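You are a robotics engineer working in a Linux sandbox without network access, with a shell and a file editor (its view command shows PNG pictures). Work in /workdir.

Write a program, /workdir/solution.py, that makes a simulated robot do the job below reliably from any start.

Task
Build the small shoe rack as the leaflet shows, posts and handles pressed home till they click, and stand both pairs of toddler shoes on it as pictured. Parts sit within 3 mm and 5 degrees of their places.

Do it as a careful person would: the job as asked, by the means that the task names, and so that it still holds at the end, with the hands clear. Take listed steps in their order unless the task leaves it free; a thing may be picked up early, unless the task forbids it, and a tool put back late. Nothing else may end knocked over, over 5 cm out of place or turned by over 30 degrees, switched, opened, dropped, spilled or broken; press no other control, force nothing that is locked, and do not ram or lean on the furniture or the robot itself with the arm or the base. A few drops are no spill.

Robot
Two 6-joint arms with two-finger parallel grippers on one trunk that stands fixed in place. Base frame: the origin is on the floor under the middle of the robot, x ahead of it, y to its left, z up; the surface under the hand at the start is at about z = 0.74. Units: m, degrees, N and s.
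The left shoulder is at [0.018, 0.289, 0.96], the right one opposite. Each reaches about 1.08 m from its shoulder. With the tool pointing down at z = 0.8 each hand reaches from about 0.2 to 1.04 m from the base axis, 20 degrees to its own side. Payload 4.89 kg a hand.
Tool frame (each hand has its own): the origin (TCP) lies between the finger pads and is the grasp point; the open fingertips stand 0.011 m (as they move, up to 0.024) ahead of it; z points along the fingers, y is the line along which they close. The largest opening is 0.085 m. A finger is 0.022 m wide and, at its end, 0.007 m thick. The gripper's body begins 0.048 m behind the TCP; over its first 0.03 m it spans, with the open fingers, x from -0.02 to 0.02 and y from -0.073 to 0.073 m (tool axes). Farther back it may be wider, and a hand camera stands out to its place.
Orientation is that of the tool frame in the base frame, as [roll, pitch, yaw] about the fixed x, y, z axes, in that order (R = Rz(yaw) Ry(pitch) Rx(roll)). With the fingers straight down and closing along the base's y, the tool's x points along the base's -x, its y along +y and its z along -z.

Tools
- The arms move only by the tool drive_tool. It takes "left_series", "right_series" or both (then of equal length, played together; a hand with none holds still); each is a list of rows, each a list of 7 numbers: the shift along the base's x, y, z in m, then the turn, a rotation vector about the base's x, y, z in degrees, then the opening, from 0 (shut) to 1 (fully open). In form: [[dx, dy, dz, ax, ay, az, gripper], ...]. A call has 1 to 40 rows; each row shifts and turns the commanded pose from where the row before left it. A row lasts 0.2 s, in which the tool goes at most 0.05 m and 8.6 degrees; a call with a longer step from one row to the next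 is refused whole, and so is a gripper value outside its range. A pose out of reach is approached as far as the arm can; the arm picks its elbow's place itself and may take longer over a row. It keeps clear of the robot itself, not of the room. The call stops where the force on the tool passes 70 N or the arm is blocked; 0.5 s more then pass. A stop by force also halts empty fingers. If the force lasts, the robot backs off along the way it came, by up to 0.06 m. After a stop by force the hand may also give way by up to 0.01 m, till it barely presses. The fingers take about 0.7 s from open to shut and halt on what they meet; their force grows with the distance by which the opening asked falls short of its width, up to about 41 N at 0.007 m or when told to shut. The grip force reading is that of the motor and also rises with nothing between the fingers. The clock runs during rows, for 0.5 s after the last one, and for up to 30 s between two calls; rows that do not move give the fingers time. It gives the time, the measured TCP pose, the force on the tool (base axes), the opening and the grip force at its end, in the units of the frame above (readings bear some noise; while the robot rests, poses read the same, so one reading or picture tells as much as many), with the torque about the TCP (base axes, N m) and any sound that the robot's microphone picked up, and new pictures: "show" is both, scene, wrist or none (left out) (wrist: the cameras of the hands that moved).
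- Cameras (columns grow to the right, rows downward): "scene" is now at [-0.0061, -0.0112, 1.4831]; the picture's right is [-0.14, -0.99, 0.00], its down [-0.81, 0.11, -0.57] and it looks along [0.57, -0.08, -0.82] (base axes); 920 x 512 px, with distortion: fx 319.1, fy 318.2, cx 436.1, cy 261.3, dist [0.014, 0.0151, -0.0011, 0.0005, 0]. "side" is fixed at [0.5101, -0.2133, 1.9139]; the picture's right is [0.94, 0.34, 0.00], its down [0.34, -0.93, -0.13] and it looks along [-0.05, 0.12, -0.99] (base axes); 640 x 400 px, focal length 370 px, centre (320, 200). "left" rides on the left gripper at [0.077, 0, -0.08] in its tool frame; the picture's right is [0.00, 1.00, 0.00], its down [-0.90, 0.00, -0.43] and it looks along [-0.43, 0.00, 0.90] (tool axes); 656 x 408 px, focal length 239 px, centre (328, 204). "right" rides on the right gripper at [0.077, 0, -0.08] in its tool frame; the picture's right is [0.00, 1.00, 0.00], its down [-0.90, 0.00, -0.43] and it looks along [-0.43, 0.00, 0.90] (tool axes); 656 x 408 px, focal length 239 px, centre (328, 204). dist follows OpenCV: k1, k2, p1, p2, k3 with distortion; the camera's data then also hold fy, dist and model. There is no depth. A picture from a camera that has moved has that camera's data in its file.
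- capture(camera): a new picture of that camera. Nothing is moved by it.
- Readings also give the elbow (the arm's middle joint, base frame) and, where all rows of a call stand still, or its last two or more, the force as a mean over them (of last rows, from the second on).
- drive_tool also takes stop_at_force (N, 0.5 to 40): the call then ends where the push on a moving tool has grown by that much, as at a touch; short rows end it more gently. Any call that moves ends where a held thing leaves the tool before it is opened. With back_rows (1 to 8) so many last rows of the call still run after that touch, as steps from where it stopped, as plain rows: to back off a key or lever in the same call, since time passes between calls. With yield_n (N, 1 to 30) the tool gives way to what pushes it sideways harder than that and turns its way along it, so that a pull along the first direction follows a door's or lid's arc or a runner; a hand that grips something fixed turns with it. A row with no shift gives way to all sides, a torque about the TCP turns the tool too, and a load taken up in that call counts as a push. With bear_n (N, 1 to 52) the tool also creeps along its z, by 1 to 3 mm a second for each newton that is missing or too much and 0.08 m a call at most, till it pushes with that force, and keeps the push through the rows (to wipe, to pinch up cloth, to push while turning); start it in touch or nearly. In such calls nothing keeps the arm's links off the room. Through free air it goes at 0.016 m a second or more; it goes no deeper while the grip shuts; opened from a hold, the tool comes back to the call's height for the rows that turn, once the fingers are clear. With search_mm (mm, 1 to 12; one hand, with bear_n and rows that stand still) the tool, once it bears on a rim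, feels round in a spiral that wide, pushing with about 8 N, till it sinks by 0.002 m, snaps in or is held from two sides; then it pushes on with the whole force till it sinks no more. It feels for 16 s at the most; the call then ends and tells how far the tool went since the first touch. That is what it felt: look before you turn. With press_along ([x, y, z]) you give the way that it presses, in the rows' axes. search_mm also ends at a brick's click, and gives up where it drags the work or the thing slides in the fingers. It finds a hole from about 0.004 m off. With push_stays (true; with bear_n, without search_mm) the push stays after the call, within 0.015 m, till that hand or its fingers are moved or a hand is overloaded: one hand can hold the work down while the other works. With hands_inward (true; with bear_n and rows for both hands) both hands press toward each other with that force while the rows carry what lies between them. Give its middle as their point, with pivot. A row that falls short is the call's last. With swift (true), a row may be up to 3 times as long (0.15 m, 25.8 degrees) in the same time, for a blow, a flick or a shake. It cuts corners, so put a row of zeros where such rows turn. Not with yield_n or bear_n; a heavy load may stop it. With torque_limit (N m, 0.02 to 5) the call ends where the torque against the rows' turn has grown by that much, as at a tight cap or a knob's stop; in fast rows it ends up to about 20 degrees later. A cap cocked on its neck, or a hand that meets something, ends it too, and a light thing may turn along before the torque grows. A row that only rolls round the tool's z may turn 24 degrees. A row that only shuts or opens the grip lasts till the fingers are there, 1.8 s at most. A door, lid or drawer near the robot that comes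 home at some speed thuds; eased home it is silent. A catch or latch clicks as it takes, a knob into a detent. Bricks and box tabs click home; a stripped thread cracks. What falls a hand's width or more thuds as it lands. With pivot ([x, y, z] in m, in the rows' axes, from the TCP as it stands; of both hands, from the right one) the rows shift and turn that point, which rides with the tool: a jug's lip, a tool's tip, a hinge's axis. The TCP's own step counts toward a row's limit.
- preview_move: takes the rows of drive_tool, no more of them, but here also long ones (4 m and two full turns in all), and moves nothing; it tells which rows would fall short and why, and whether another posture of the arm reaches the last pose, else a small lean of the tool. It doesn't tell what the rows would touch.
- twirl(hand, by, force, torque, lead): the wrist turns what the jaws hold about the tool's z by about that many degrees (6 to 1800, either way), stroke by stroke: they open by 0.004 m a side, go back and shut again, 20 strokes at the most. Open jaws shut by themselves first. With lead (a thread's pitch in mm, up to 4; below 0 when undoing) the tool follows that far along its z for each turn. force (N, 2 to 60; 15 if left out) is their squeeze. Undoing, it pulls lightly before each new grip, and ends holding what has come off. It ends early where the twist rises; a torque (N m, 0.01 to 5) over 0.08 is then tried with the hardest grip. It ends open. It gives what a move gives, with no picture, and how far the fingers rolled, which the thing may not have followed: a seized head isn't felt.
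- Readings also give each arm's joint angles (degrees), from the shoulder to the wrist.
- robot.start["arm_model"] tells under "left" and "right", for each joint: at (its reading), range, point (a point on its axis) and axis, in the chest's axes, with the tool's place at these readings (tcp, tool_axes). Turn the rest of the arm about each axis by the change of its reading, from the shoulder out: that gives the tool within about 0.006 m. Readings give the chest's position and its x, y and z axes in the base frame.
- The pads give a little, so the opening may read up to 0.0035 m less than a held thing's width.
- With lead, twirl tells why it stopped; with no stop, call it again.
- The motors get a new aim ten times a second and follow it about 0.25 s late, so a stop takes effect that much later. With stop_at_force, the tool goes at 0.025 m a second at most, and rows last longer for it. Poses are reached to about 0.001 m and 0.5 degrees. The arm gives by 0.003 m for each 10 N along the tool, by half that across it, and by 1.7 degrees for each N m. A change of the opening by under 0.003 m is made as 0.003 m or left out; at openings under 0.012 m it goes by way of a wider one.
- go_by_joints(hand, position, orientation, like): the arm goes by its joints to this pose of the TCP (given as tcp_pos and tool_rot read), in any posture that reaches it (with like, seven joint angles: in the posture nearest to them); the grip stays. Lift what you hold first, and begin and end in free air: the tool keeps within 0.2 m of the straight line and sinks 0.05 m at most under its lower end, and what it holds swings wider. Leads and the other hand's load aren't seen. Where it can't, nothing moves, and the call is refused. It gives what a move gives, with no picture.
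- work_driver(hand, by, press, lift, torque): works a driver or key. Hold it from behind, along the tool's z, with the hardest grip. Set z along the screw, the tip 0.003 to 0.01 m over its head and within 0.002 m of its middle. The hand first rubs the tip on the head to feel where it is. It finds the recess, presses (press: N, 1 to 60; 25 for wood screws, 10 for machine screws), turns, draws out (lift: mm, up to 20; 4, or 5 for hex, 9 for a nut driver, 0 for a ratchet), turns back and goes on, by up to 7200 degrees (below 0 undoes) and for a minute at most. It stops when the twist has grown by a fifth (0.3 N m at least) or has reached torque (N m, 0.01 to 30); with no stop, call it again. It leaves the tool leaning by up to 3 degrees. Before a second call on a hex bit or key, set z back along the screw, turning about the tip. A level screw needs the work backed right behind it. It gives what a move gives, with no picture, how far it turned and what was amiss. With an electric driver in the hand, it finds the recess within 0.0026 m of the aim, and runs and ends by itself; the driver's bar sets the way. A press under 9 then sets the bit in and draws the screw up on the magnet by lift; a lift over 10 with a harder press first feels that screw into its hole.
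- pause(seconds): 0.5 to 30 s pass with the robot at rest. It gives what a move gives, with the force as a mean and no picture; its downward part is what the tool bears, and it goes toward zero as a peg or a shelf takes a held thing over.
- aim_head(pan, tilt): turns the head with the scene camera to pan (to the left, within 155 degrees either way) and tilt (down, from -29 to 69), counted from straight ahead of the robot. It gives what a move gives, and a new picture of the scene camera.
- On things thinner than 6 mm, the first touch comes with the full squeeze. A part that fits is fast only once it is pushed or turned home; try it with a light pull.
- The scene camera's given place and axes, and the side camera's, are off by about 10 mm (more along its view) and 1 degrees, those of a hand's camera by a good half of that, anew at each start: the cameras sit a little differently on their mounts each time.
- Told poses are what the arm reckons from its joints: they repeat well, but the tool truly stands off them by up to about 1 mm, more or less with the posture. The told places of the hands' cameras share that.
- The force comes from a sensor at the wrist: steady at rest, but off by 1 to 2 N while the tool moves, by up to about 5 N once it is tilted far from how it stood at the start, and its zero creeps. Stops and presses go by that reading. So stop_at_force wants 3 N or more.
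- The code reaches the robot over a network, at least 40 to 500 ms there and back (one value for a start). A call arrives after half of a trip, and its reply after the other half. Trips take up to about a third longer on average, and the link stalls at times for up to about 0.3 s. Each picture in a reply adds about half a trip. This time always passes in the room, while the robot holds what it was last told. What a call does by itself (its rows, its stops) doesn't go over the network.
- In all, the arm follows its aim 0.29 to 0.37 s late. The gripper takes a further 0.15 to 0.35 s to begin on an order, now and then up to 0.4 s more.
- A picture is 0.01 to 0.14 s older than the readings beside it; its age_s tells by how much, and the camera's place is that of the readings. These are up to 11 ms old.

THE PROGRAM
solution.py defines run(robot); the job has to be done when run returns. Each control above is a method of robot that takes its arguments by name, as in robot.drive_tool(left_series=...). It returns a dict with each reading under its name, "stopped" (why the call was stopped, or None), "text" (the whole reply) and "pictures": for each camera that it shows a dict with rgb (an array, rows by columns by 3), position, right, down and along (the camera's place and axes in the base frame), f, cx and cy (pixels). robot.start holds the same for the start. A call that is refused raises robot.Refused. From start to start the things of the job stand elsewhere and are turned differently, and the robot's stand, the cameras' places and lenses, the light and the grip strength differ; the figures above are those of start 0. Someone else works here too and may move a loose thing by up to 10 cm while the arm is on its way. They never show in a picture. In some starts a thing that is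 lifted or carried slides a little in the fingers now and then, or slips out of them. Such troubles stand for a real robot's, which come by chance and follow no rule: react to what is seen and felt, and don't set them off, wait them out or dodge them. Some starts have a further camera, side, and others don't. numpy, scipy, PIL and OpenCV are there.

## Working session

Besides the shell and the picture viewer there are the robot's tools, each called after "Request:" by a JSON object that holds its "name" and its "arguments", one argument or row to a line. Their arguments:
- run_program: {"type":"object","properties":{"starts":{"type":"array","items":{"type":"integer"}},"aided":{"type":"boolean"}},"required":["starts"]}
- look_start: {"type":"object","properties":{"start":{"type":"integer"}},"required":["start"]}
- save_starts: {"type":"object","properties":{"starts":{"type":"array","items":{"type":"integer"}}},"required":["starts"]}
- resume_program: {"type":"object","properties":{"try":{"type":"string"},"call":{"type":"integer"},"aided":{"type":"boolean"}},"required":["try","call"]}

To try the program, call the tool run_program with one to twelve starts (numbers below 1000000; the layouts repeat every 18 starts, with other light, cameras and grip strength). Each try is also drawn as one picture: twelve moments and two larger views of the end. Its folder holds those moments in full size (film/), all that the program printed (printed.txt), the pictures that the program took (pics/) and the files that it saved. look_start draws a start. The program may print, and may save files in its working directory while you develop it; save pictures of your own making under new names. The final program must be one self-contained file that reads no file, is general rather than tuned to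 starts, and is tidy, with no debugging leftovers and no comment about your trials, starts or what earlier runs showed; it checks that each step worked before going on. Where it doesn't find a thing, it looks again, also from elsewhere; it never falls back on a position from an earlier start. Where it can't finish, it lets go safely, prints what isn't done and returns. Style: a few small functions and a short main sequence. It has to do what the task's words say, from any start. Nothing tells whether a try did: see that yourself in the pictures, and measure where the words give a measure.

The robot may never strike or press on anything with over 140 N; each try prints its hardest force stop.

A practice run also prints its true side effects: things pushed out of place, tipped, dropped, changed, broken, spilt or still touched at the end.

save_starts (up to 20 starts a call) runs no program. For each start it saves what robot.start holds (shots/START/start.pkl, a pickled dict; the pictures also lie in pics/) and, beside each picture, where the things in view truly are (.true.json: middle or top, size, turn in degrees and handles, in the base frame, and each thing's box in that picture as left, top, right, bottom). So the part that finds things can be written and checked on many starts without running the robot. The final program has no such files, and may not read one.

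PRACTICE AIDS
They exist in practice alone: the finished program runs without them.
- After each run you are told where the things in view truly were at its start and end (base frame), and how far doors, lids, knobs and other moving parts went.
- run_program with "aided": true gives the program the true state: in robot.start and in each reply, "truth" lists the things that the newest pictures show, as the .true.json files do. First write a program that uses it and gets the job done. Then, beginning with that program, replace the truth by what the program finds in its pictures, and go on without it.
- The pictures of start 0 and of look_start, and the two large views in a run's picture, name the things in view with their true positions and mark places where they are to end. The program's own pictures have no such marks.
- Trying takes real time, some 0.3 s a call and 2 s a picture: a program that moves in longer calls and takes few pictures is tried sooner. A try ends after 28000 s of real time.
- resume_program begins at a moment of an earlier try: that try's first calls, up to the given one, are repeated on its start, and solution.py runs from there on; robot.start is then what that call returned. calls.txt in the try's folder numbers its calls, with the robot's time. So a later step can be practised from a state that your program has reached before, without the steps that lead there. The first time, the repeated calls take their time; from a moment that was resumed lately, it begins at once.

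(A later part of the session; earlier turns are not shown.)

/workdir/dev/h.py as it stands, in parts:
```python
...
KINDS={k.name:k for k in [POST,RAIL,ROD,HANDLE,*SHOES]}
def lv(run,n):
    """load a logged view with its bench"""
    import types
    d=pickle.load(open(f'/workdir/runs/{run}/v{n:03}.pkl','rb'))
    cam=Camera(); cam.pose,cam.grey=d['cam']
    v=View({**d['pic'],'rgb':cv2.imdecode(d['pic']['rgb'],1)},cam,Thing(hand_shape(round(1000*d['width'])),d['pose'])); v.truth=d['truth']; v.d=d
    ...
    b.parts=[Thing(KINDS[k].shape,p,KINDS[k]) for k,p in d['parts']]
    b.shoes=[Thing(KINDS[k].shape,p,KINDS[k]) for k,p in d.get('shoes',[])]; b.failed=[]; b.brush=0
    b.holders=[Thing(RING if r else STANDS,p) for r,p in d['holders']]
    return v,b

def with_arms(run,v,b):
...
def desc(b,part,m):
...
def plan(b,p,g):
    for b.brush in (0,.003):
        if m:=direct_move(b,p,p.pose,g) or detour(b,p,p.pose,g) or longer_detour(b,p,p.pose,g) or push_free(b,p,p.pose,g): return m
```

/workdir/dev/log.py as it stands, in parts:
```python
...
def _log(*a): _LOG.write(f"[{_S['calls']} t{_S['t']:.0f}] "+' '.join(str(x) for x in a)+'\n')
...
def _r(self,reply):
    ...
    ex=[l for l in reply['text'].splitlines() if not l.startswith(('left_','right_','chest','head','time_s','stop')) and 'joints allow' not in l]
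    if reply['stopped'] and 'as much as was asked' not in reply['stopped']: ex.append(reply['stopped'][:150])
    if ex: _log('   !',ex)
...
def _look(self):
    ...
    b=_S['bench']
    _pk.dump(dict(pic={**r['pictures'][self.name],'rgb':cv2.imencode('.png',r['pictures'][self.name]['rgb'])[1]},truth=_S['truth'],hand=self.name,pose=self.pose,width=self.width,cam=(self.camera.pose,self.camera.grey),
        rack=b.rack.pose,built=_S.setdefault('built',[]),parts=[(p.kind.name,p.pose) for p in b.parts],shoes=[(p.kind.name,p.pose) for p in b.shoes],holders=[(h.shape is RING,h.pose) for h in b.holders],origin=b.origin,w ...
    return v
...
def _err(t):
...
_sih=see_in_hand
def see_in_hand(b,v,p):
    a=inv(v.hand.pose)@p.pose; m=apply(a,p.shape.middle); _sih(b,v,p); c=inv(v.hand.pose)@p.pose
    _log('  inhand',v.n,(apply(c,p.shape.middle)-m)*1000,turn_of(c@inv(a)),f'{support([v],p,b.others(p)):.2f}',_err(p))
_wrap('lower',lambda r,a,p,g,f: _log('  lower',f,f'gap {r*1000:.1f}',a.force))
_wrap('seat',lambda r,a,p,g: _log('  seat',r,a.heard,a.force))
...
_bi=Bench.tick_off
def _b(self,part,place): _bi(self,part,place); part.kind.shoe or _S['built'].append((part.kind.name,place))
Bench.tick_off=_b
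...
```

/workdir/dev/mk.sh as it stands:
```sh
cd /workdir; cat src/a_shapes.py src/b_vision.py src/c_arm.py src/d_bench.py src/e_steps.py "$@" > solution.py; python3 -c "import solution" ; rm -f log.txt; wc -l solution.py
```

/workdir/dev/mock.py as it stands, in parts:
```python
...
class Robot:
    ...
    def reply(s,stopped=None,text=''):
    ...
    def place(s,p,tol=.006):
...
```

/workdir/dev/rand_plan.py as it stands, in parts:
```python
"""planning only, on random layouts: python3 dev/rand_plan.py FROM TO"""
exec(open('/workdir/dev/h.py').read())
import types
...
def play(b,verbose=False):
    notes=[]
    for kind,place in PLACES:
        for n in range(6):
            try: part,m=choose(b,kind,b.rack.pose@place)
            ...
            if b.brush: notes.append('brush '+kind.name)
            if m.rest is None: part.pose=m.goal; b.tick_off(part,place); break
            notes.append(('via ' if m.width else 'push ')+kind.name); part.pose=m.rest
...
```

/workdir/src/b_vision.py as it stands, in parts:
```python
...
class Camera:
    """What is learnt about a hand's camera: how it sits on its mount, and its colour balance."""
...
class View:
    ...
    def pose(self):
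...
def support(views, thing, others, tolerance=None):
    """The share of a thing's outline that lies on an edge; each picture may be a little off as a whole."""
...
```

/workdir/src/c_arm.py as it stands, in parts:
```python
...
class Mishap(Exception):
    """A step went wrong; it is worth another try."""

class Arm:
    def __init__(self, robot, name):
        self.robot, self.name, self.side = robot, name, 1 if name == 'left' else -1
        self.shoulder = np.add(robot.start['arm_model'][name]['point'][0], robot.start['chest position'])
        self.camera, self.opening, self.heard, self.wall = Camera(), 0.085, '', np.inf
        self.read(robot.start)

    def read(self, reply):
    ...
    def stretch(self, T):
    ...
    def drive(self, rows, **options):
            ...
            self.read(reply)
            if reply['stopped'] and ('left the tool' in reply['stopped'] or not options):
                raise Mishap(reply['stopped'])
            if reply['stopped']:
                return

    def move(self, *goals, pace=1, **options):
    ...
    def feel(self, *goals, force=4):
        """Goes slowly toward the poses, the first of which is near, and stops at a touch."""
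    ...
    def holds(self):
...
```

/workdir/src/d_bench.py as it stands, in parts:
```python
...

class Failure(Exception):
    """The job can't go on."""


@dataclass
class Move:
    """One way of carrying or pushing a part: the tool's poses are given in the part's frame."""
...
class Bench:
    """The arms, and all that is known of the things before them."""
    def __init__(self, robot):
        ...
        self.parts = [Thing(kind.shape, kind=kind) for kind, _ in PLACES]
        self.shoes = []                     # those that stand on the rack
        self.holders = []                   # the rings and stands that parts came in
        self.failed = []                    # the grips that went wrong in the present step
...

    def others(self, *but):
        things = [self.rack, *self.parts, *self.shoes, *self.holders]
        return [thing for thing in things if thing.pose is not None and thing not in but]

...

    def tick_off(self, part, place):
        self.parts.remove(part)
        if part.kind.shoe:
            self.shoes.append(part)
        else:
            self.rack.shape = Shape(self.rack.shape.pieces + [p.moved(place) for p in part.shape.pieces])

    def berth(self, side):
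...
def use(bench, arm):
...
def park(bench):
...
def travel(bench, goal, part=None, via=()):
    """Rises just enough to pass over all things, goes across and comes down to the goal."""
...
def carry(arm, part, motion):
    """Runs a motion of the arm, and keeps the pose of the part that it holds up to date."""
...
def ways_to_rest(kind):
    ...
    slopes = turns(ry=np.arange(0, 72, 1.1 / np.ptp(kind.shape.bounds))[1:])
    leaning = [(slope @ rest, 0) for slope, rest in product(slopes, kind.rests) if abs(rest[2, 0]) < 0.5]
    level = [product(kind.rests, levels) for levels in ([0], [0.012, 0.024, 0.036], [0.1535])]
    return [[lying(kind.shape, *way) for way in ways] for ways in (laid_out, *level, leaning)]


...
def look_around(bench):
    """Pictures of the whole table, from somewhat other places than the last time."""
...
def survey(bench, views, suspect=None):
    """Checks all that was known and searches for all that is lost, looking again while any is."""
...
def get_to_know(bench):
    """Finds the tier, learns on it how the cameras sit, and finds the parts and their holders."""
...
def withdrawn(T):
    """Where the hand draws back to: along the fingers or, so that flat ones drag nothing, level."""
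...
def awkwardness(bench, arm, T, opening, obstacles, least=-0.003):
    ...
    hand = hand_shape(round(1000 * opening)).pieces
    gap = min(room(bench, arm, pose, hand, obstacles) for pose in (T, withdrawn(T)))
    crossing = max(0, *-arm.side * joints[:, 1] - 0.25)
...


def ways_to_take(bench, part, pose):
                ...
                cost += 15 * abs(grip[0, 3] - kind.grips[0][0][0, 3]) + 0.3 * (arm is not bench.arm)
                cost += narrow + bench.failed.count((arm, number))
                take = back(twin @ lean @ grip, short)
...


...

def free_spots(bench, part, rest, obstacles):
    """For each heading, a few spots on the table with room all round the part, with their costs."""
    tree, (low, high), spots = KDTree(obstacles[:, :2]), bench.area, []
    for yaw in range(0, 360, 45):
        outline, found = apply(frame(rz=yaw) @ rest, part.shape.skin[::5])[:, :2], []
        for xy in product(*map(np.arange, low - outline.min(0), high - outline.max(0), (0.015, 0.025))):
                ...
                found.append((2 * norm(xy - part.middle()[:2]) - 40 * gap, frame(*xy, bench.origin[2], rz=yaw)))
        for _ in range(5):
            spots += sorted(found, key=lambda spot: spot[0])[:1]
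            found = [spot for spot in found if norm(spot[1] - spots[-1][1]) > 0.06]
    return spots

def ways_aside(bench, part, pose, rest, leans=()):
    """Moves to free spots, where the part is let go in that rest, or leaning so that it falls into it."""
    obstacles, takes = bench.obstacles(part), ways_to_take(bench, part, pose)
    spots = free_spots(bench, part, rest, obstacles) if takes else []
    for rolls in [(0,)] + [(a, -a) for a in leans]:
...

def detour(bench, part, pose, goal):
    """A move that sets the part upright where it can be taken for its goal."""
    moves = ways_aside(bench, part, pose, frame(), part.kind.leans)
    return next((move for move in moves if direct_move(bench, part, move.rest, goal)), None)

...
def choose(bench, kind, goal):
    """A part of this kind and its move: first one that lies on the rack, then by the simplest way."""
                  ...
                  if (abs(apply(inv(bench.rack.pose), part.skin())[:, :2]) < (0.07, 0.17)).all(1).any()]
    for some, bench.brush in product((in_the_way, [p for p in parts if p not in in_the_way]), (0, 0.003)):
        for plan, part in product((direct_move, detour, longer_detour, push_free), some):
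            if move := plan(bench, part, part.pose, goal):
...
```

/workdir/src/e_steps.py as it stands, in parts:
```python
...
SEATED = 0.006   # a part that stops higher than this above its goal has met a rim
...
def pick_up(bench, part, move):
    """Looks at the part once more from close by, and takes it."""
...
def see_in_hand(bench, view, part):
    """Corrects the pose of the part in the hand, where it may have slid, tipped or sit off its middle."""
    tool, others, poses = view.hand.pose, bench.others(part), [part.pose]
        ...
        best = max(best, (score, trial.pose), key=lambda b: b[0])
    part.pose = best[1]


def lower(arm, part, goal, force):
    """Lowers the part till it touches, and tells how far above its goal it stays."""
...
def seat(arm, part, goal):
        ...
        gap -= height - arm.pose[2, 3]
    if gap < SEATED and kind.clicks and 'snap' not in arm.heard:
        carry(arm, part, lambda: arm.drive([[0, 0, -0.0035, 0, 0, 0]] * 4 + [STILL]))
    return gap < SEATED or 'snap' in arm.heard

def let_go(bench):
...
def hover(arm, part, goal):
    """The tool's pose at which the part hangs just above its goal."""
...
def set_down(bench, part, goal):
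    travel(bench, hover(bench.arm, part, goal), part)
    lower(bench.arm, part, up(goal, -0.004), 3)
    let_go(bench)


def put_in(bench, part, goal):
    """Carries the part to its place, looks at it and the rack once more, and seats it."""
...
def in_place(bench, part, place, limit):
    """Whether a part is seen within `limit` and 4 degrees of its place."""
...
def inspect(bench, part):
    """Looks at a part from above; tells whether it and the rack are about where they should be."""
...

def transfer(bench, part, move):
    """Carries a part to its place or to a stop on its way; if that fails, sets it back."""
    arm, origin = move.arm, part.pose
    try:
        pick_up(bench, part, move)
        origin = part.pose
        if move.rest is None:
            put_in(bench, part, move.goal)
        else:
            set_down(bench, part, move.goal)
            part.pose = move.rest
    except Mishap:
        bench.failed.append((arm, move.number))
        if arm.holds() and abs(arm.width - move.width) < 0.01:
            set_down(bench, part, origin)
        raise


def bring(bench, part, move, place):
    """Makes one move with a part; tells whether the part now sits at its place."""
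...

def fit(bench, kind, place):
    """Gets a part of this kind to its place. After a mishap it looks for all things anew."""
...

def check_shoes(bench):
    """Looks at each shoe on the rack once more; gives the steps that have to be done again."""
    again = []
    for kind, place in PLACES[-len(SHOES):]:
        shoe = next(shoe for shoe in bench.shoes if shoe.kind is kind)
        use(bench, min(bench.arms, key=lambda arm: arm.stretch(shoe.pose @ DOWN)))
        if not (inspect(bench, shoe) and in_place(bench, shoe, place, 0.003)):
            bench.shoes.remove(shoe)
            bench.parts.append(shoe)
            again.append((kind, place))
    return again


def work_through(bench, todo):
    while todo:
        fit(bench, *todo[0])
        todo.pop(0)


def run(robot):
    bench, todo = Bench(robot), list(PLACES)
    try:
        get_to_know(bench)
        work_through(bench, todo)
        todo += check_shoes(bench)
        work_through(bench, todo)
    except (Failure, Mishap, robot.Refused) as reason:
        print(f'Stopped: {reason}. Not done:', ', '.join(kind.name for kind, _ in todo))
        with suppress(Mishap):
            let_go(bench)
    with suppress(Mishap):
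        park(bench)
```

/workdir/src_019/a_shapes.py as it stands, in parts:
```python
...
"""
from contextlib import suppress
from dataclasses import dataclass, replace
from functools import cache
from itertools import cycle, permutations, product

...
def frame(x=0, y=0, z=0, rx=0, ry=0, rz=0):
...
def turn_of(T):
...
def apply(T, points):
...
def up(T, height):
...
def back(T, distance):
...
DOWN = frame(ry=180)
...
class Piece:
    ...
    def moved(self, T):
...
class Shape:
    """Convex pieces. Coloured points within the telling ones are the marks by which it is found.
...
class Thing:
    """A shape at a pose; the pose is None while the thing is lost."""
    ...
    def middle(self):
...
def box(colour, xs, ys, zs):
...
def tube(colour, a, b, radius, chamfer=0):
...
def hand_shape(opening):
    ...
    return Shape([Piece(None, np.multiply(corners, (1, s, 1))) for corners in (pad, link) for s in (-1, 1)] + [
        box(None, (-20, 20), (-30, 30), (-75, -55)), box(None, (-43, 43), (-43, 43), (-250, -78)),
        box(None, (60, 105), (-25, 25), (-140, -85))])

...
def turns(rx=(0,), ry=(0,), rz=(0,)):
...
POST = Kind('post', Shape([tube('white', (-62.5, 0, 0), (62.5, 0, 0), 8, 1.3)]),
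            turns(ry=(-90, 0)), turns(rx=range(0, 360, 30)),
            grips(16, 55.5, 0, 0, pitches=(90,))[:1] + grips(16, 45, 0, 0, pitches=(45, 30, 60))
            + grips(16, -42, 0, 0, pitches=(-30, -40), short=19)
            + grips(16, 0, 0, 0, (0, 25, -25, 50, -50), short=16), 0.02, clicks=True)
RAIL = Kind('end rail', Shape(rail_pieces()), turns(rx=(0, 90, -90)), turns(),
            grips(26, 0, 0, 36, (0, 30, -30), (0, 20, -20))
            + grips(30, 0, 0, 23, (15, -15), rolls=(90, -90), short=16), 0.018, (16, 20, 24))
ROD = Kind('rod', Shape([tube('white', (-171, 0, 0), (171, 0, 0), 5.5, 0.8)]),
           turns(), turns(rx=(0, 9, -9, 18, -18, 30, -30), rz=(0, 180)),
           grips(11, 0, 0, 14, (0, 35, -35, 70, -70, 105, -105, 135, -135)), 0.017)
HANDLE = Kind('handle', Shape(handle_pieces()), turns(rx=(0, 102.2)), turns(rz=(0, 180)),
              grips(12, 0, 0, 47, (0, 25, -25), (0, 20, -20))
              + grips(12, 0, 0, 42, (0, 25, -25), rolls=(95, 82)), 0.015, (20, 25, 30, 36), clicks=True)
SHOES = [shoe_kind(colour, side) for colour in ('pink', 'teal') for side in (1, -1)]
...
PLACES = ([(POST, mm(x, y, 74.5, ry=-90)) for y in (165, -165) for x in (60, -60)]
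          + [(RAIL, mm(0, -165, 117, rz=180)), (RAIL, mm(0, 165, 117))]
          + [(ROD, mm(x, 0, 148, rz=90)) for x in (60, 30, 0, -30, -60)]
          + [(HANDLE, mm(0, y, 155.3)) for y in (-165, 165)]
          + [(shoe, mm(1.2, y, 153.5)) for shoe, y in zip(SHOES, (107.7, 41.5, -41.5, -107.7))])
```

View /workdir/v/a.png

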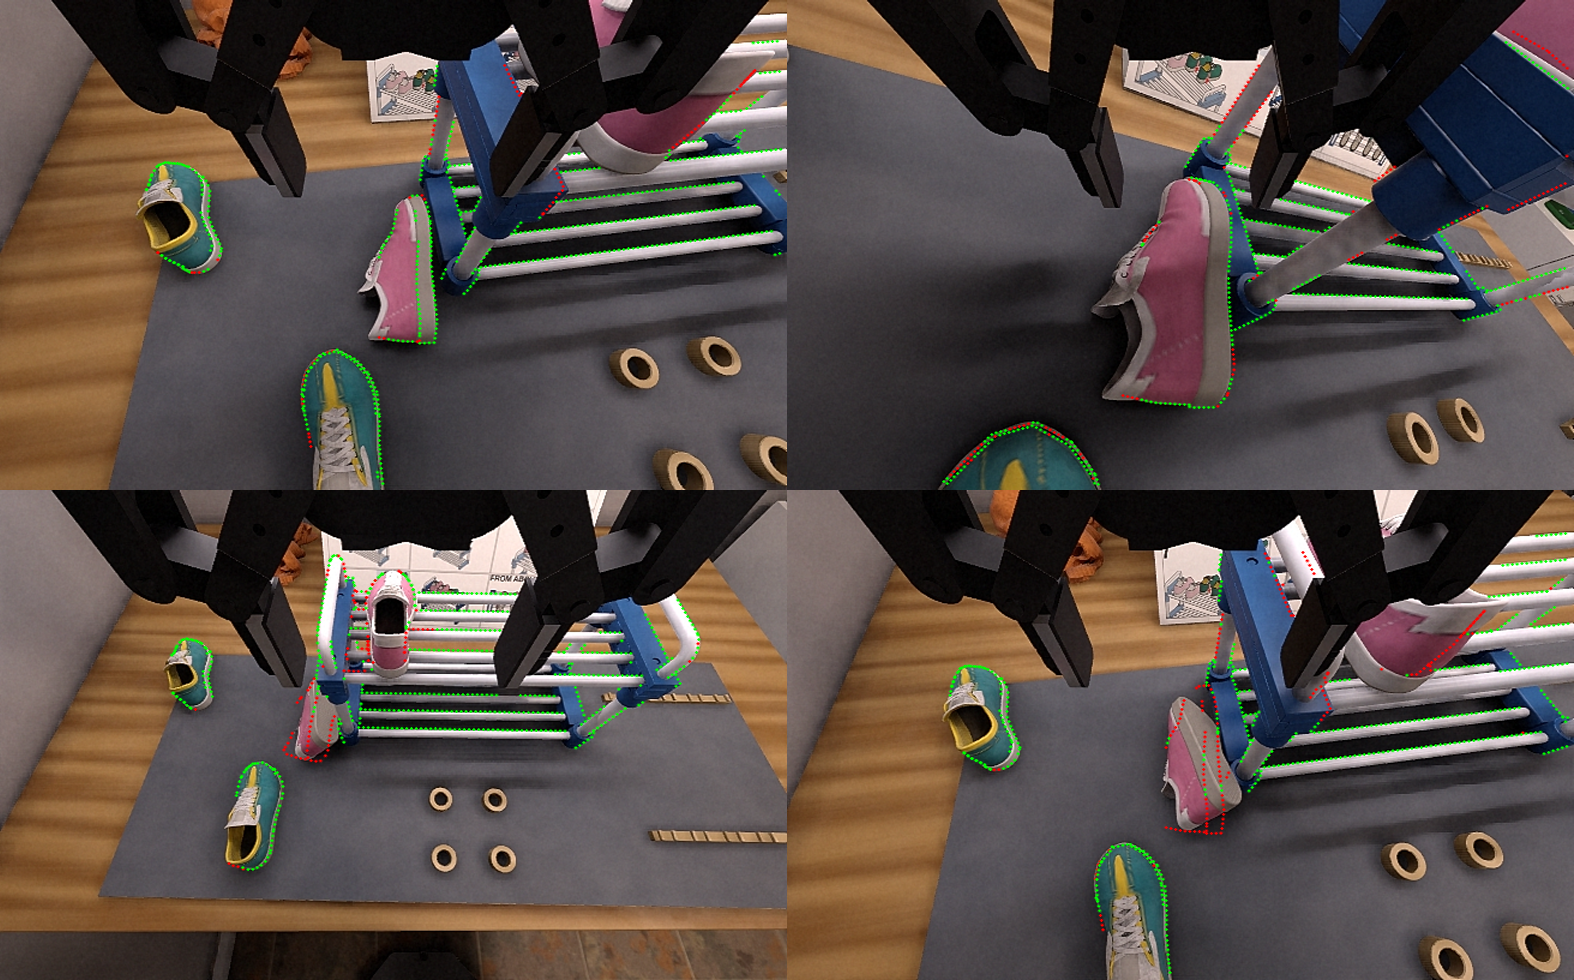

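```bash
cd /workdir; grep -h "lower 3 gap" runs/01[3-9]_*/log.txt runs/020_*/log.txt | awk '{print int($6)}' | sort -n | uniq -c | tr '\n' ';'; echo; grep "lower 3 gap" runs/01[3-9]_*/log.txt runs/020_*/log.txt | awk '$6>8' | cut -c6-90; echo; grep "lower 4 gap" runs/01[3-9]_*/log.txt runs/020_*/log.txt | awk '$6>12 || $6<-3' | cut -c6-90; echo; grep -h "inhand" runs/01[59]_*/log.txt runs/020_*/log.txt | sed 's/\[[^]]*\]//g' | awk '{print int($3*10)/10}' | sort -n | uniq -c | tr '\n' ';'; echo; grep -h "picked" runs/01[59]_*/log.txt runs/020_*/log.txt | awk '{print int(substr($4,2))}' | sort -n | uniq -c | tr '\n' ';'
```

```text
      1 0;     12 2;     17 3;     13 4;      2 5;      1 6;      2 7;      2 8;      1 10;      1 11;      1 12;      1 14;      1 16;      1 17;      1 25;      1 34;      1 35;
013_start30/log.txt:[229 t511]   lower 3 gap 12.2 [-0.2, -0.9, 0.8]
015_start37/log.txt:[134 t472]   lower 3 gap 10.9 [0.0, -3.5, 2.5]
015_start42/log.txt:[89 t267]   lower 3 gap 17.0 [-0.1, 0.5, 1.1]
020_start77/log.txt:[407 t1184]   lower 3 gap 25.2 [-0.4, 0.4, 0.1]
020_start81/log.txt:[262 t706]   lower 3 gap 11.5 [-0.4, -0.2, -0.6]
020_start81/log.txt:[628 t1622]   lower 3 gap 8.7 [0.1, 0.2, -3.4]
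020_start82/log.txt:[345 t826]   lower 3 gap 8.1 [-0.3, -0.4, -0.5]
020_start82/log.txt:[496 t1177]   lower 3 gap 14.4 [0.4, -0.3, -0.6]
020_start83/log.txt:[159 t589]   lower 3 gap 35.7 [3.6, 2.9, -1.6]
020_start83/log.txt:[361 t1319]   lower 3 gap 16.3 [0.1, 1.0, 0.2]
020_start83/log.txt:[457 t1634]   lower 3 gap 34.1 [-0.2, -0.4, -4.4]

013_start20/log.txt:[119 t278]   lower 4 gap 20.7 [0.1, 0.1, -0.7]
013_start20/log.txt:[193 t415]   lower 4 gap 20.6 [-0.1, 0.2, -0.3]
013_start20/log.txt:[212 t450]   lower 4 gap 21.3 [0.5, 0.2, -1.0]
013_start21/log.txt:[80 t206]   lower 4 gap 20.7 [0.2, -0.4, -0.4]
013_start21/log.txt:[92 t231]   lower 4 gap 16.7 [-0.7, 0.3, -0.6]
013_start22/log.txt:[77 t194]   lower 4 gap 19.7 [0.3, 0.8, -0.6]
013_start23/log.txt:[101 t261]   lower 4 gap 20.0 [-0.1, 0.6, -1.2]
013_start23/log.txt:[152 t390]   lower 4 gap 16.1 [-0.4, 0.0, -1.1]
013_start24/log.txt:[156 t397]   lower 4 gap 17.5 [0.7, -1.0, -1.3]
013_start25/log.txt:[67 t180]   lower 4 gap 20.3 [0.6, -0.8, -0.6]
013_start25/log.txt:[80 t209]   lower 4 gap 19.7 [0.3, -0.1, 0.2]
013_start25/log.txt:[93 t237]   lower 4 gap 17.2 [0.5, -0.5, -0.1]
013_start26/log.txt:[138 t315]   lower 4 gap 16.7 [-1.8, 0.5, 0.5]
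013_start28/log.txt:[42 t139]   lower 4 gap 19.8 [0.2, -0.2, -1.0]
013_start28/log.txt:[115 t320]   lower 4 gap 16.3 [-1.1, 0.7, -2.3]
013_start28/log.txt:[151 t412]   lower 4 gap 16.9 [0.4, 2.0, -0.9]
013_start29/log.txt:[102 t246]   lower 4 gap 20.6 [-1.1, 2.1, 0.3]
013_start29/log.txt:[115 t272]   lower 4 gap 16.8 [-0.8, 0.1, -0.9]
013_start30/log.txt:[180 t402]   lower 4 gap 19.9 [-1.1, -1.1, 0.4]
013_start30/log.txt:[242 t534]   lower 4 gap 19.3 [-1.2, -1.2, 1.7]
015_start32/log.txt:[54 t147]   lower 4 gap 20.4 [0.2, -0.5, -0.2]
015_start32/log.txt:[68 t182]   lower 4 gap 20.7 [0.1, 0.4, -0.7]
015_start32/log.txt:[81 t210]   lower 4 gap 19.4 [0.3, -0.1, -1.1]
015_start32/log.txt:[94 t237]   lower 4 gap 16.6 [-0.9, -0.3, -1.2]
015_start32/log.txt:[109 t271]   lower 4 gap 16.4 [-0.9, -2.4, -0.5]
015_start33/log.txt:[43 t121]   lower 4 gap 19.9 [-0.3, -0.7, -0.9]
015_start33/log.txt:[56 t148]   lower 4 gap 20.4 [-0.8, 0.7, -1.6]
015_start33/log.txt:[70 t180]   lower 4 gap 19.8 [0.0, -0.5, -0.4]
015_start33/log.txt:[95 t232]   lower 4 gap 17.2 [-0.4, -0.2, 0.2]
015_start33/log.txt:[122 t298]   lower 4 gap 17.7 [-1.7, -0.5, 0.8]
015_start34/log.txt:[105 t286]   lower 4 gap 18.7 [-0.8, 0.2, -0.5]
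015_start35/log.txt:[54 t162]   lower 4 gap 19.7 [0.1, -0.6, -0.8]
015_start35/log.txt:[90 t248]   lower 4 gap 17.0 [-0.2, -0.1, -1.3]
015_start36/log.txt:[54 t161]   lower 4 gap 19.1 [0.3, -1.7, -1.4]
015_start36/log.txt:[105 t295]   lower 4 gap 16.6 [-0.8, -0.1, -1.2]
015_start37/log.txt:[67 t209]   lower 4 gap 22.9 [0.4, 0.1, 1.3]
015_start37/log.txt:[74 t239]   lower 4 gap 21.1 [0.0, -0.1, 1.7]
015_start37/log.txt:[81 t269]   lower 4 gap 22.6 [0.0, -0.1, 1.4]
015_start37/log.txt:[114 t375]   lower 4 gap 19.6 [0.7, -1.4, -1.9]
015_start37/log.txt:[121 t406]   lower 4 gap 13.9 [0.5, -1.3, -2.7]
015_start37/log.txt:[161 t554]   lower 4 gap 17.9 [-1.0, -0.2, 4.2]
015_start37/log.txt:[200 t672]   lower 4 gap 30.3 [0.7, -0.2, 1.1]
015_start37/log.txt:[207 t702]   lower 4 gap 19.4 [0.4, 0.3, -0.2]
015_start37/log.txt:[264 t885]   lower 4 gap 20.5 [0.6, -0.1, -0.6]
015_start39/log.txt:[55 t153]   lower 4 gap 22.1 [0.3, -0.1, -0.5]
015_start39/log.txt:[99 t243]   lower 4 gap 26.0 [0.8, -0.3, -0.1]
015_start39/log.txt:[133 t316]   lower 4 gap 16.5 [0.8, -0.1, -0.7]
015_start40/log.txt:[105 t243]   lower 4 gap 19.3 [-0.7, 0.1, 1.3]
015_start41/log.txt:[56 t170]   lower 4 gap 19.2 [0.5, 0.3, -0.6]
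015_start41/log.txt:[94 t255]   lower 4 gap 19.8 [-0.5, -0.8, -1.4]
015_start42/log.txt:[55 t151]   lower 4 gap 19.6 [0.0, -0.1, -1.3]
015_start42/log.txt:[69 t185]   lower 4 gap 23.1 [0.8, 1.0, 1.0]
015_start42/log.txt:[76 t212]   lower 4 gap 21.1 [0.8, -0.1, 2.1]
015_start42/log.txt:[83 t239]   lower 4 gap 23.1 [-0.4, 0.3, 1.3]
015_start42/log.txt:[151 t424]   lower 4 gap 21.6 [1.4, 0.1, 0.7]
015_start43/log.txt:[92 t226]   lower 4 gap 17.0 [-0.6, 0.9, 0.9]
015_start43/log.txt:[106 t260]   lower 4 gap 17.4 [-0.8, 0.1, 0.8]
019_start44/log.txt:[42 t120]   lower 4 gap 20.6 [-1.2, 0.1, -0.6]
019_start44/log.txt:[82 t209]   lower 4 gap 23.3 [0.3, 0.1, -0.8]
019_start44/log.txt:[108 t262]   lower 4 gap 17.3 [-0.7, -0.9, 0.2]
019_start44/log.txt:[244 t581]   lower 4 gap -3.6 [-0.5, 0.0, -0.4]
019_start45/log.txt:[111 t308]   lower 4 gap 16.5 [-0.9, -0.3, -0.7]
019_start46/log.txt:[79 t207]   lower 4 gap 20.5 [0.0, -0.3, -0.7]
019_start46/log.txt:[124 t304]   lower 4 gap 18.5 [1.1, 0.2, 0.7]
019_start47/log.txt:[56 t148]   lower 4 gap 20.6 [0.3, 0.2, -0.6]
019_start47/log.txt:[83 t208]   lower 4 gap 21.0 [0.1, -0.4, -0.1]
019_start47/log.txt:[95 t233]   lower 4 gap 15.9 [0.3, 0.7, -1.0]
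019_start49/log.txt:[54 t142]   lower 4 gap 19.3 [-0.2, -0.4, -0.4]
019_start49/log.txt:[93 t233]   lower 4 gap 16.2 [-0.1, 0.0, -0.8]
019_start50/log.txt:[55 t152]   lower 4 gap 20.4 [-0.1, -0.2, -0.2]
019_start51/log.txt:[42 t137]   lower 4 gap 19.9 [-0.4, 0.2, 0.2]
019_start51/log.txt:[118 t343]   lower 4 gap 18.6 [-0.8, -1.5, 0.9]
019_start54/log.txt:[67 t173]   lower 4 gap 20.0 [-0.5, -0.2, -0.9]
019_start54/log.txt:[80 t200]   lower 4 gap 18.6 [-0.2, -0.9, -0.5]
019_start54/log.txt:[94 t234]   lower 4 gap 16.2 [1.0, 2.6, -2.0]
019_start61/log.txt:[54 t141]   lower 4 gap 21.2 [0.5, 0.1, 0.6]
019_start61/log.txt:[98 t245]   lower 4 gap 19.0 [-0.7, 1.9, 0.9]
019_start61/log.txt:[113 t277]   lower 4 gap 18.2 [1.2, -2.1, -1.5]
020_start72/log.txt:[112 t283]   lower 4 gap 29.1 [0.1, -0.5, 0.1]
020_start73/log.txt:[195 t498]   lower 4 gap 16.7 [0.0, 0.9, -0.7]
020_start73/log.txt:[581 t1502]   lower 4 gap 22.3 [0.8, -1.3, 0.5]
020_start73/log.txt:[585 t1508]   lower 4 gap 22.6 [0.8, -2.0, 0.2]
020_start73/log.txt:[589 t1515]   lower 4 gap 21.6 [1.3, -1.1, 0.7]
020_start73/log.txt:[619 t1597]   lower 4 gap 26.7 [1.1, -0.8, 0.1]
020_start73/log.txt:[623 t1603]   lower 4 gap 26.7 [1.8, -0.7, 0.3]
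020_start73/log.txt:[627 t1609]   lower 4 gap 26.3 [1.3, -0.8, 0.8]
020_start73/log.txt:[657 t1694]   lower 4 gap 25.6 [1.5, -1.3, 0.6]
020_start73/log.txt:[661 t1700]   lower 4 gap 24.7 [1.5, -1.4, 0.5]
020_start73/log.txt:[665 t1706]   lower 4 gap 25.2 [1.9, -1.3, -0.1]
020_start73/log.txt:[695 t1788]   lower 4 gap 26.5 [1.8, 0.0, -0.6]
020_start73/log.txt:[699 t1794]   lower 4 gap 25.6 [2.5, -1.0, -1.3]
020_start74/log.txt:[131 t308]   lower 4 gap 17.3 [-0.3, -0.2, -0.8]
020_start74/log.txt:[167 t392]   lower 4 gap 16.8 [0.6, -0.1, 0.5]
020_start75/log.txt:[74 t230]   lower 4 gap 19.0 [0.5, 0.7, -1.9]
020_start75/log.txt:[170 t489]   lower 4 gap 17.3 [-0.2, 1.8, -1.8]
020_start76/log.txt:[207 t551]   lower 4 gap 24.8 [0.7, -1.6, 1.3]
020_start76/log.txt:[309 t797]   lower 4 gap 17.0 [-0.5, 0.0, -0.2]
020_start77/log.txt:[359 t1033]   lower 4 gap 12.7 [-0.9, -0.3, 0.6]
020_start78/log.txt:[114 t306]   lower 4 gap 16.6 [0.4, -0.2, -1.5]
020_start79/log.txt:[64 t177]   lower 4 gap 14.5 [1.1, -0.1, 0.0]
020_start79/log.txt:[124 t309]   lower 4 gap 14.3 [0.3, 0.3, 1.5]
020_start79/log.txt:[317 t952]   lower 4 gap 17.1 [-0.1, 0.9, -1.2]
020_start79/log.txt:[340 t1028]   lower 4 gap 17.9 [0.7, 0.6, -0.9]
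020_start80/log.txt:[54 t141]   lower 4 gap 20.7 [-0.4, 0.2, -0.9]
020_start80/log.txt:[79 t196]   lower 4 gap 19.6 [0.6, -0.2, -1.0]
020_start80/log.txt:[93 t223]   lower 4 gap 17.6 [-0.5, -0.7, -0.6]
020_start81/log.txt:[115 t312]   lower 4 gap 21.1 [0.3, 1.7, 0.5]
020_start81/log.txt:[159 t431]   lower 4 gap 19.0 [2.0, -1.4, -2.1]
020_start81/log.txt:[202 t538]   lower 4 gap 17.1 [-0.4, -0.3, -0.6]
020_start81/log.txt:[288 t764]   lower 4 gap 18.4 [-0.2, -0.4, -0.3]
020_start82/log.txt:[181 t456]   lower 4 gap 16.9 [0.5, -0.3, -0.2]
020_start82/log.txt:[372 t890]   lower 4 gap -4.9 [0.1, -1.7, 0.8]
020_start82/log.txt:[522 t1237]   lower 4 gap 17.5 [0.0, -1.5, 0.8]

      2 0;      2 0.2;      4 0.3;      9 0.4;      8 0.5;     29 0.6;    123 0.7;    202 0.8;    255 0.9;
    186 10;     80 11;     16 12;     76 15;    111 16;     25 25;     62 26;      2 30;     16 36;     82 37;     66 38;      6 39;     15 40;      6 41;      2 43;      3 44;
```

```bash
cd /workdir; n=$(grep -n "won't go in" runs/020_start73/log.txt | head -1 | cut -d: -f1); sed -n "$((n-34)),$((n+3))p" runs/020_start73/log.txt | grep -v "confirm rack.*True\|\[\]$\|[0-9], [0-9]*\] True" | sed 's/array//g; s/  */ /g; s/(the readings are.*//' | cut -c1-150; echo; n=$(grep -n "seat True" runs/020_start72/log.txt | sed -n '1,6p' | cut -d: -f1 | tr '\n' ' '); echo $n; sed -n '88,111p' runs/020_start72/log.txt | grep -v "confirm rack.*True\|\[\]$\|[0-9], [0-9]*\] True" | sed 's/array//g; s/  */ /g; s/(the readings are.*//' | cut -c1-170
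```

```text
[543 t1407] lower 4 gap -1.0 [-0.6, 0.0, 1.1]
[543 t1407] seat True [-0.6, 0.0, 1.1]
[547 t1413] confirm left teal shoe [179] True 0.79 err [-2.1 -0.9 2.8] -0.8 tilt 0/0
[547 t1413] in_place True [-0.1 0.3 -0. ] [-0. 0. -1.2]
[547 t1413] DONE left teal shoe
[547 t1413] MOVE right teal shoe right 1.9 [-199. 317.9 37.2] l3y6 l0y-2 
[550 t1424] confirm right teal shoe [180] True 0.86 err [0.6 1.6 6.2] -0.4 tilt 9/0
[552 t1427] confirm right teal shoe [181] True 0.84 err [0.6 0.1 5.9] 0.3 tilt 6/0
[554 t1435] picked w41.3 [ 0.7 -0.1 0.4]
[555 t1440] ! ['heard: thud']
[555 t1440] DROP row 15 [-35.3 -66.1 276.8]
[555 t1440] MISHAP dropped on purpose
[570 t1464] search right teal shoe 1 [('right teal shoe', ([-211.9, -70.8, 34. ]), 145, 1, 'err [ 1. -0.3 3.3] -0.3 tilt 1/0')]
[570 t1464] MOVE right teal shoe right 2.6 [-211.5 -70.8 35.3] l1y-35 l0y178 
[573 t1478] confirm right teal shoe [188] True 0.89 err [ 0.5 -0.5 4.4] -2.1 tilt 0/0
[575 t1480] confirm right teal shoe [189] True 0.90 err [0.6 0.2 3.6] -1.1 tilt 1/0
[578 t1490] picked w37.6 [ 0.8 -0.3 2.2]
[580 t1499] inhand 190 [-0.4 0.6 1.7] [-0.8 -1.2 -0.8] 0.90 err [-1.7 -0.4 1.1] 0.3 tilt 2/3
[581 t1502] lower 4 gap 22.3 [0.8, -1.3, 0.5]
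[581 t1502] seat False [0.8, -1.3, 0.5]
[584 t1506] inhand 191 [ 0.5 -0.3 0.2] [-0.5 -0.4 -0.3] 0.92 err [-1.1 -0.6 0.7] 0.6 tilt 1/3
[585 t1508] lower 4 gap 22.6 [0.8, -2.0, 0.2]
[585 t1508] seat False [0.8, -2.0, 0.2]
[588 t1512] inhand 192 [ 0. -0. -0.1] [-0.2 -0.2 -0.2] 0.90 err [-0.9 -0.1 0.8] 0.9 tilt 1/3
[589 t1515] lower 4 gap 21.6 [1.3, -1.1, 0.7]
[589 t1515] seat False [1.3, -1.1, 0.7]
[592 t1528] lower 3 gap 3.3 [1.3, -0.8, -1.1]
[594 t1532] MISHAP the right teal shoe won't go in
[609 t1558] search right teal shoe 1 [('right teal shoe', ([-212.9, -71.7, 33.4]), 146, 0, 'err [-0. -0.2 2.7] 1.1 tilt 0/0')]
[609 t1558] MOVE right teal shoe right 3.1 [-212.3 -71.6 34.9] l14y146 l12y-2 

40 51 73 98 109
[147 t399] in_place False [ -66.1 -505.1 163. ] [-0.6 90. -0.7]
[147 t399] MOVE post right 1.5 [-225.2 -32.3 61.2] l3y-8 l0y-0 
[150 t410] confirm post [51] True 0.76 err [-2.3 0.5 0.7] 75.3 tilt 3/0
[152 t412] confirm post [52] True 0.84 err [-2.1 0.7 0.7] 77.5 tilt 3/0
[154 t419] picked w15.9 [-0.1 0.7 0.2]
[156 t423] inhand 53 [-2.3 -0.4 -0. ] [ 0. -2.9 -0. ] 0.80 err [ 0.4 0.2 -0.1] 83.8 tilt 3/3
[157 t427] lower 4 gap -0.3 [-0.5, 0.3, 1.2]
[158 t429] ! ['heard: snap']
[158 t429] seat True heard: snap [-3.0, -1.9, 14.5]
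[160 t433] DONE post
[160 t433] MOVE post left 5.1 [-52.6 353.6 8. ] l30y-1 l60y-30 
[163 t442] confirm post [54] True 0.93 err [-0.4 0.1 1.6] -89.9 tilt 90/90
[165 t445] confirm post [55] True 0.94 err [-0.9 0.1 1.6] -89.9 tilt 90/90
[167 t451] picked w15.7 [-0.1 0.2 0.1]
[169 t457] inhand 56 [-3.6 -0.1 -2.8] [-0. -0. 0.1] 0.82 err [-1.5 1.6 4.4] -7.3 tilt 0/0
[170 t461] lower 4 gap 3.9 [3.5, -0.2, 1.2]
[171 t463] ! ['heard: snap']
[171 t463] seat True heard: snap [0.0, 1.2, 19.8]
[173 t468] DONE post
[173 t468] MOVE end rail right 1.4 [-178.1 85.9 22.7] l0y190 l0y-1 
```

```bash
cd /workdir; for f in runs/01[59]_*/log.txt runs/020_*/log.txt; do awk -v f=$(basename $(dirname $f)) '/ MOVE /{m=$4" "$5" "$(NF-1)" "$NF} /inhand/{l=$0; gsub(/\[[^]]*\]/,"",l); split(l,a," "); if (a[3]<0.5) {s=f" "m" v"a[2]" "a[3]" "a[7]" "a[8]; pend=1}} /seat /{ if(pend) print s,$3,$4; pend=0} /MISHAP/{if(pend) print s,"MISHAP"; pend=0}' $f; done | cut -c1-120
```

```text
015_start37 post right l0y-3 l0y-1 v25 0.47   seat False
015_start37 post right l0y-3 l0y-1 v26 0.43   seat False
015_start37 post right l45y-2 l45y89 v35 0.35   seat False
015_start37 post right l45y-2 l45y89 v37 0.45   seat False
015_start37 post right l1y-5 l0y-1 v58 0.22   seat False
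015_start37 post right l1y-5 l0y-1 v59 0.46   seat True
015_start39 left teal l10y-20 l12y-0 v98 0.24   seat True
015_start42 post right l0y1 l0y0 v25 0.35   seat False
015_start42 post right l0y1 l0y0 v26 0.35   seat False
019_start44 post left l1y2 l0y0 v21 0.46   seat True
019_start61 post left l0y-0 l0y1 v22 0.48   seat True
020_start80 end rail l0y18 l0y0 v42 0.09 1/89  MISHAP
020_start81 post left l30y90 l60y-0 v38 0.49 0/178  seat True
020_start81 post right l30y90 l60y-0 v58 0.45 0/0  seat True
020_start82 post right l30y-90 l60y-0 v29 0.38 0/180  seat True
020_start82 post right l30y90 l60y-0 v36 0.45 1/0  seat True
020_start82 rod right l0y-28 l0y-90 v114 0.00 0/43  seat True
```

```bash
cd /workdir; cp -r src src_024; python3 - <<'E'
def edit(p,*pairs):
    s=open(p).read()
    for a,b in zip(pairs[::2],pairs[1::2]):
        assert s.count(a)==1,(p,a,s.count(a)); s=s.replace(a,b)
    open(p,'w').write(s)
edit('src/a_shapes.py',
"from functools import cache\n","from functools import cache, partial\n",
"""        box(None, (-20, 20), (-30, 30), (-75, -55)), box(None, (-43, 43), (-43, 43), (-250, -78)),
        box(None, (60, 105), (-25, 25), (-140, -85))])""",
"""        box(None, (-20, 20), (-30, 30), (-75, -55)), box(None, (-43, 43), (-43, 43), (-100, -78)),
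        tube(None, (0, 0, -250), (0, 0, -95), 60), box(None, (60, 105), (-25, 25), (-140, -85))])""")
edit('src/c_arm.py',
'''class Arm:
''','''class Failure(Exception):
    """The job can't go on."""


class Arm:
''',
"self.camera, self.opening, self.heard, self.wall = Camera(), 0.085, '', np.inf","self.camera, self.opening, self.wall, self.heard, self.knocks = Camera(), 0.085, np.inf, '', 0",
'''            if reply['stopped'] and ('left the tool' in reply['stopped'] or not options):
                raise Mishap(reply['stopped'])
            if reply['stopped']:
                return
''','''            if not reply['stopped']:
                continue
            if 'left the tool' in reply['stopped']:
                raise Mishap('it slipped out')
            if options:
                return
            self.knocks += 1
            raise (Mishap if self.knocks < 4 else Failure)(f'the {self.name} arm ran into something')
''')
edit('src/d_bench.py',
'''class Failure(Exception):
    """The job can't go on."""


''','',
"        self.shoes = []                     # those that stand on the rack\n","        self.todo = list(range(len(PLACES)))   # the steps that are still open\n        self.shoes = {}                     # those that stand on the rack, by their steps\n",
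"*self.parts, *self.shoes, *self.holders]","*self.parts, *self.shoes.values(), *self.holders]",
'''    def tick_off(self, part, place):
        self.parts.remove(part)
        if part.kind.shoe:
            self.shoes.append(part)
        else:
            self.rack.shape = Shape(self.rack.shape.pieces + [p.moved(place) for p in part.shape.pieces])
''','''    def tick_off(self, part, step):
        self.parts.remove(part)
        self.todo.remove(step)
        self.failed = []
        if part.kind.shoe:
            self.shoes[step] = part
        else:
            self.rack.shape = Shape(self.rack.shape.pieces + [p.moved(PLACES[step][1]) for p in part.shape.pieces])
''',
"""    leaning = [(slope @ rest, 0) for slope, rest in product(slopes, kind.rests) if abs(rest[2, 0]) < 0.5]
""","""    slopes += turns(rx=(30, -30)) if kind not in (POST, ROD) else []
    leaning = [(slope @ rest, 0) for slope, rest in product(slopes, kind.rests) if abs(rest[2, 0]) < 0.5]
""",
"for pose in (T, withdrawn(T)))","for pose in (T, withdrawn(T), up(T, 0.07)))",
"cost += narrow + bench.failed.count((arm, number))","cost += narrow + 0.3 * bench.failed.count((arm, number)) ** 2",
'''def free_spots(bench, part, rest, obstacles):
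    """For each heading, a few spots on the table with room all round the part, with their costs."""''','''def free_spots(bench, part, rest, obstacles, density):
    """For each heading, a few spots on the table with room all round the part, with their costs."""''',
"    for yaw in range(0, 360, 45):\n        outline","    for yaw in np.arange(0, 360, 45 / density):\n        outline",
"        for _ in range(5):\n            spots +=","        for _ in range(5 * density ** 2):\n            spots +=",
"norm(spot[1] - spots[-1][1]) > 0.06]","norm(spot[1] - spots[-1][1]) > 0.06 / density]",
"def ways_aside(bench, part, pose, rest, leans=()):","def ways_aside(bench, part, pose, rest, leans=(), density=1):",
"free_spots(bench, part, rest, obstacles) if takes","free_spots(bench, part, rest, obstacles, density) if takes",
"def detour(bench, part, pose, goal):","def detour(bench, part, pose, goal, density=1):",
"frame(), part.kind.leans)\n","frame(), part.kind.leans, density)\n",
"        for plan, part in product((direct_move, detour, longer_detour, push_free), some):","        for plan, part in product(plans, some):",
"    for some, bench.brush in product(","    plans = direct_move, detour, partial(detour, density=2), longer_detour, push_free\n    for some, bench.brush in product(",
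)
edit('src/e_steps.py',
'''    """Corrects the pose of the part in the hand, where it may have slid, tipped or sit off its middle."""''','''    """Corrects the pose of the part in the hand, where it may have slid, tipped or sit off its middle."""''',
"    part.pose = best[1]\n","    part.pose = best[1]\n    if support([view], part, others) < 0.15:\n        raise Mishap(f'the {part.kind.name} has swung round in the fingers')\n",
"""    if gap < SEATED and kind.clicks and 'snap' not in arm.heard:""","""    if abs(gap) < SEATED and kind.clicks and 'snap' not in arm.heard:""",
"    return gap < SEATED or 'snap' in arm.heard","    return gap < SEATED and gap > -0.012 or 'snap' in arm.heard",
'''    lower(bench.arm, part, up(goal, -0.004), 3)
    let_go(bench)
''','''    if lower(bench.arm, part, up(goal, -0.004), 3) > 0.008:
        lower(bench.arm, part, up(goal, -0.004), 7)
    let_go(bench)


def set_back(bench, part, origin):
    """Takes a part back to where it lay: high over all things and slowly down, as it may hang askew."""
    arm = bench.arm
    high = up(hover(arm, part, origin), 0.1)
    travel(bench, high, part, [up(arm.pose, 0.1)])
    carry(arm, part, lambda: arm.feel(high, up(high, -0.1), force=7))
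    if arm.pose[2, 3] < high[2, 3] - 0.09:
        set_down(bench, part, origin)
''')
s=open('src/e_steps.py').read()
a=s.index('def transfer('); b=s.index('def bring(')
s=s[:a]+'''def transfer(bench, part, move):
    """Carries a part to its place or to a stop on its way; if that fails, sets it back."""
    pick_up(bench, part, move)
    origin = part.pose
    try:
        if move.rest is None:
            put_in(bench, part, move.goal)
        else:
            set_down(bench, part, move.goal)
            part.pose = move.rest
    except Mishap:
        if move.arm.holds():
            set_back(bench, part, origin)
        raise


'''+s[b:]
a=s.index('def fit(')
s=s[:a]+'''def check_shoes(bench):
    """Looks at each shoe on the rack once more, and opens its step again if it is out of place."""
    for step, shoe in list(bench.shoes.items()):
        use(bench, min(bench.arms, key=lambda arm: arm.stretch(shoe.pose @ DOWN)))
        if not (inspect(bench, shoe) and in_place(bench, shoe, PLACES[step][1], 0.003)):
            bench.parts.append(bench.shoes.pop(step))
            bench.todo = sorted([*bench.todo, step])


def work_through(bench):
    """Does the open steps in their order. After a mishap it looks at all things anew."""
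    tries, part, move, upset = Counter(), None, None, False
    while bench.todo:
        tries[bench.todo[0]] += 1
        if tries[bench.todo[0]] > 12:
            raise Failure(f'the {PLACES[bench.todo[0]][0].name} could not be put in its place')
        try:
            if upset:
                let_go(bench)
                check_shoes(bench)
                survey(bench, look_around(bench), suspect=part)
            (kind, place), part, move, upset = PLACES[bench.todo[0]], None, None, False
            part, move = choose(bench, kind, bench.rack.pose @ place)
            if bring(bench, part, move, place):
                bench.tick_off(part, bench.todo[0])
        except Mishap as mishap:
            print(f'{PLACES[bench.todo[0]][0].name}: {mishap}; looking again')
            bench.failed.append(move and (move.arm, move.number))
            upset = True


def run(robot):
    bench = Bench(robot)
    try:
        get_to_know(bench)
        work_through(bench)
        check_shoes(bench)
        work_through(bench)
    except (Failure, Mishap, robot.Refused) as reason:
        print(f'Stopped: {reason}. Not done:', ', '.join(PLACES[step][0].name for step in bench.todo) or 'the last check')
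        with suppress(Failure, Mishap):
            let_go(bench)
    with suppress(Failure, Mishap):
        park(bench)
'''
open('src/e_steps.py','w').write(s)
edit('src/a_shapes.py',"from contextlib import suppress\n","from collections import Counter\nfrom contextlib import suppress\n")
edit('dev/log.py',"for p in b.shoes]","for p in b.shoes.values()]",
"def _b(self,part,place): _bi(self,part,place); part.kind.shoe or _S['built'].append((part.kind.name,place))","def _b(self,part,step): _bi(self,part,step); _log('DONE',part.kind.name); part.kind.shoe or _S['built'].append((part.kind.name,PLACES[step][1]))",
"""    a=inv(v.hand.pose)@p.pose; m=apply(a,p.shape.middle); _sih(b,v,p); c=inv(v.hand.pose)@p.pose
    _log('  inhand',v.n,(apply(c,p.shape.middle)-m)*1000,turn_of(c@inv(a)),f'{support([v],p,b.others(p)):.2f}',_err(p))""",
"""    a=inv(v.hand.pose)@p.pose; m=apply(a,p.shape.middle)
    try: _sih(b,v,p)
    finally: c=inv(v.hand.pose)@p.pose; _log('  inhand',v.n,(apply(c,p.shape.middle)-m)*1000,turn_of(c@inv(a)),f'{support([v],p,b.others(p)):.2f}',_err(p))""",
"reply['stopped'][:150]","reply['stopped'].replace('(the readings are from after the stop)','').replace('the commanded pose is now the measured one','')[:200]")
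edit('dev/h.py',"b.shoes=[Thing(KINDS[k].shape,p,KINDS[k]) for k,p in d.get('shoes',[])];","b.shoes={13+SHOES.index(KINDS[k]):Thing(KINDS[k].shape,p,KINDS[k]) for k,p in d.get('shoes',[])};",
"or detour(b,p,p.pose,g) or","or detour(b,p,p.pose,g) or detour(b,p,p.pose,g,2) or")
edit('dev/rand_plan.py',"    for kind,place in PLACES:\n","    for step,(kind,place) in enumerate(PLACES):\n","b.tick_off(part,place)","b.tick_off(part,step)")
E
sh dev/mk.sh; cat > /tmp/t7.py <<'E'
exec(open('/workdir/dev/rand_plan.py').read().split("if __name__")[0])
for run,n,kind,step in (('020_start78',45,RAIL,5),('020_start79',171,HANDLE,12)):
    v,b=lv(run,n); with_arms('',v,b); t=time.time()
    p=[p for p in b.parts if p.kind is kind][0]; g=b.rack.pose@PLACES[step][1]
    print(desc(b,p,plan(b,p,g)),b.brush,time.time()-t)
E
python3 /tmp/t7.py
```

```text
1398 solution.py
('left', 25, 3.4, 'l0y-1', 'l66y22', 18, (array([-170.,  189.,    0.]), -158, 24)) 0 26.59035587310791
('right', 22, 4.4, 'l7y178', 'l75y-0', 15, (array([-175., -140.,    0.]), 0, 20)) 0 9.360551595687866
```

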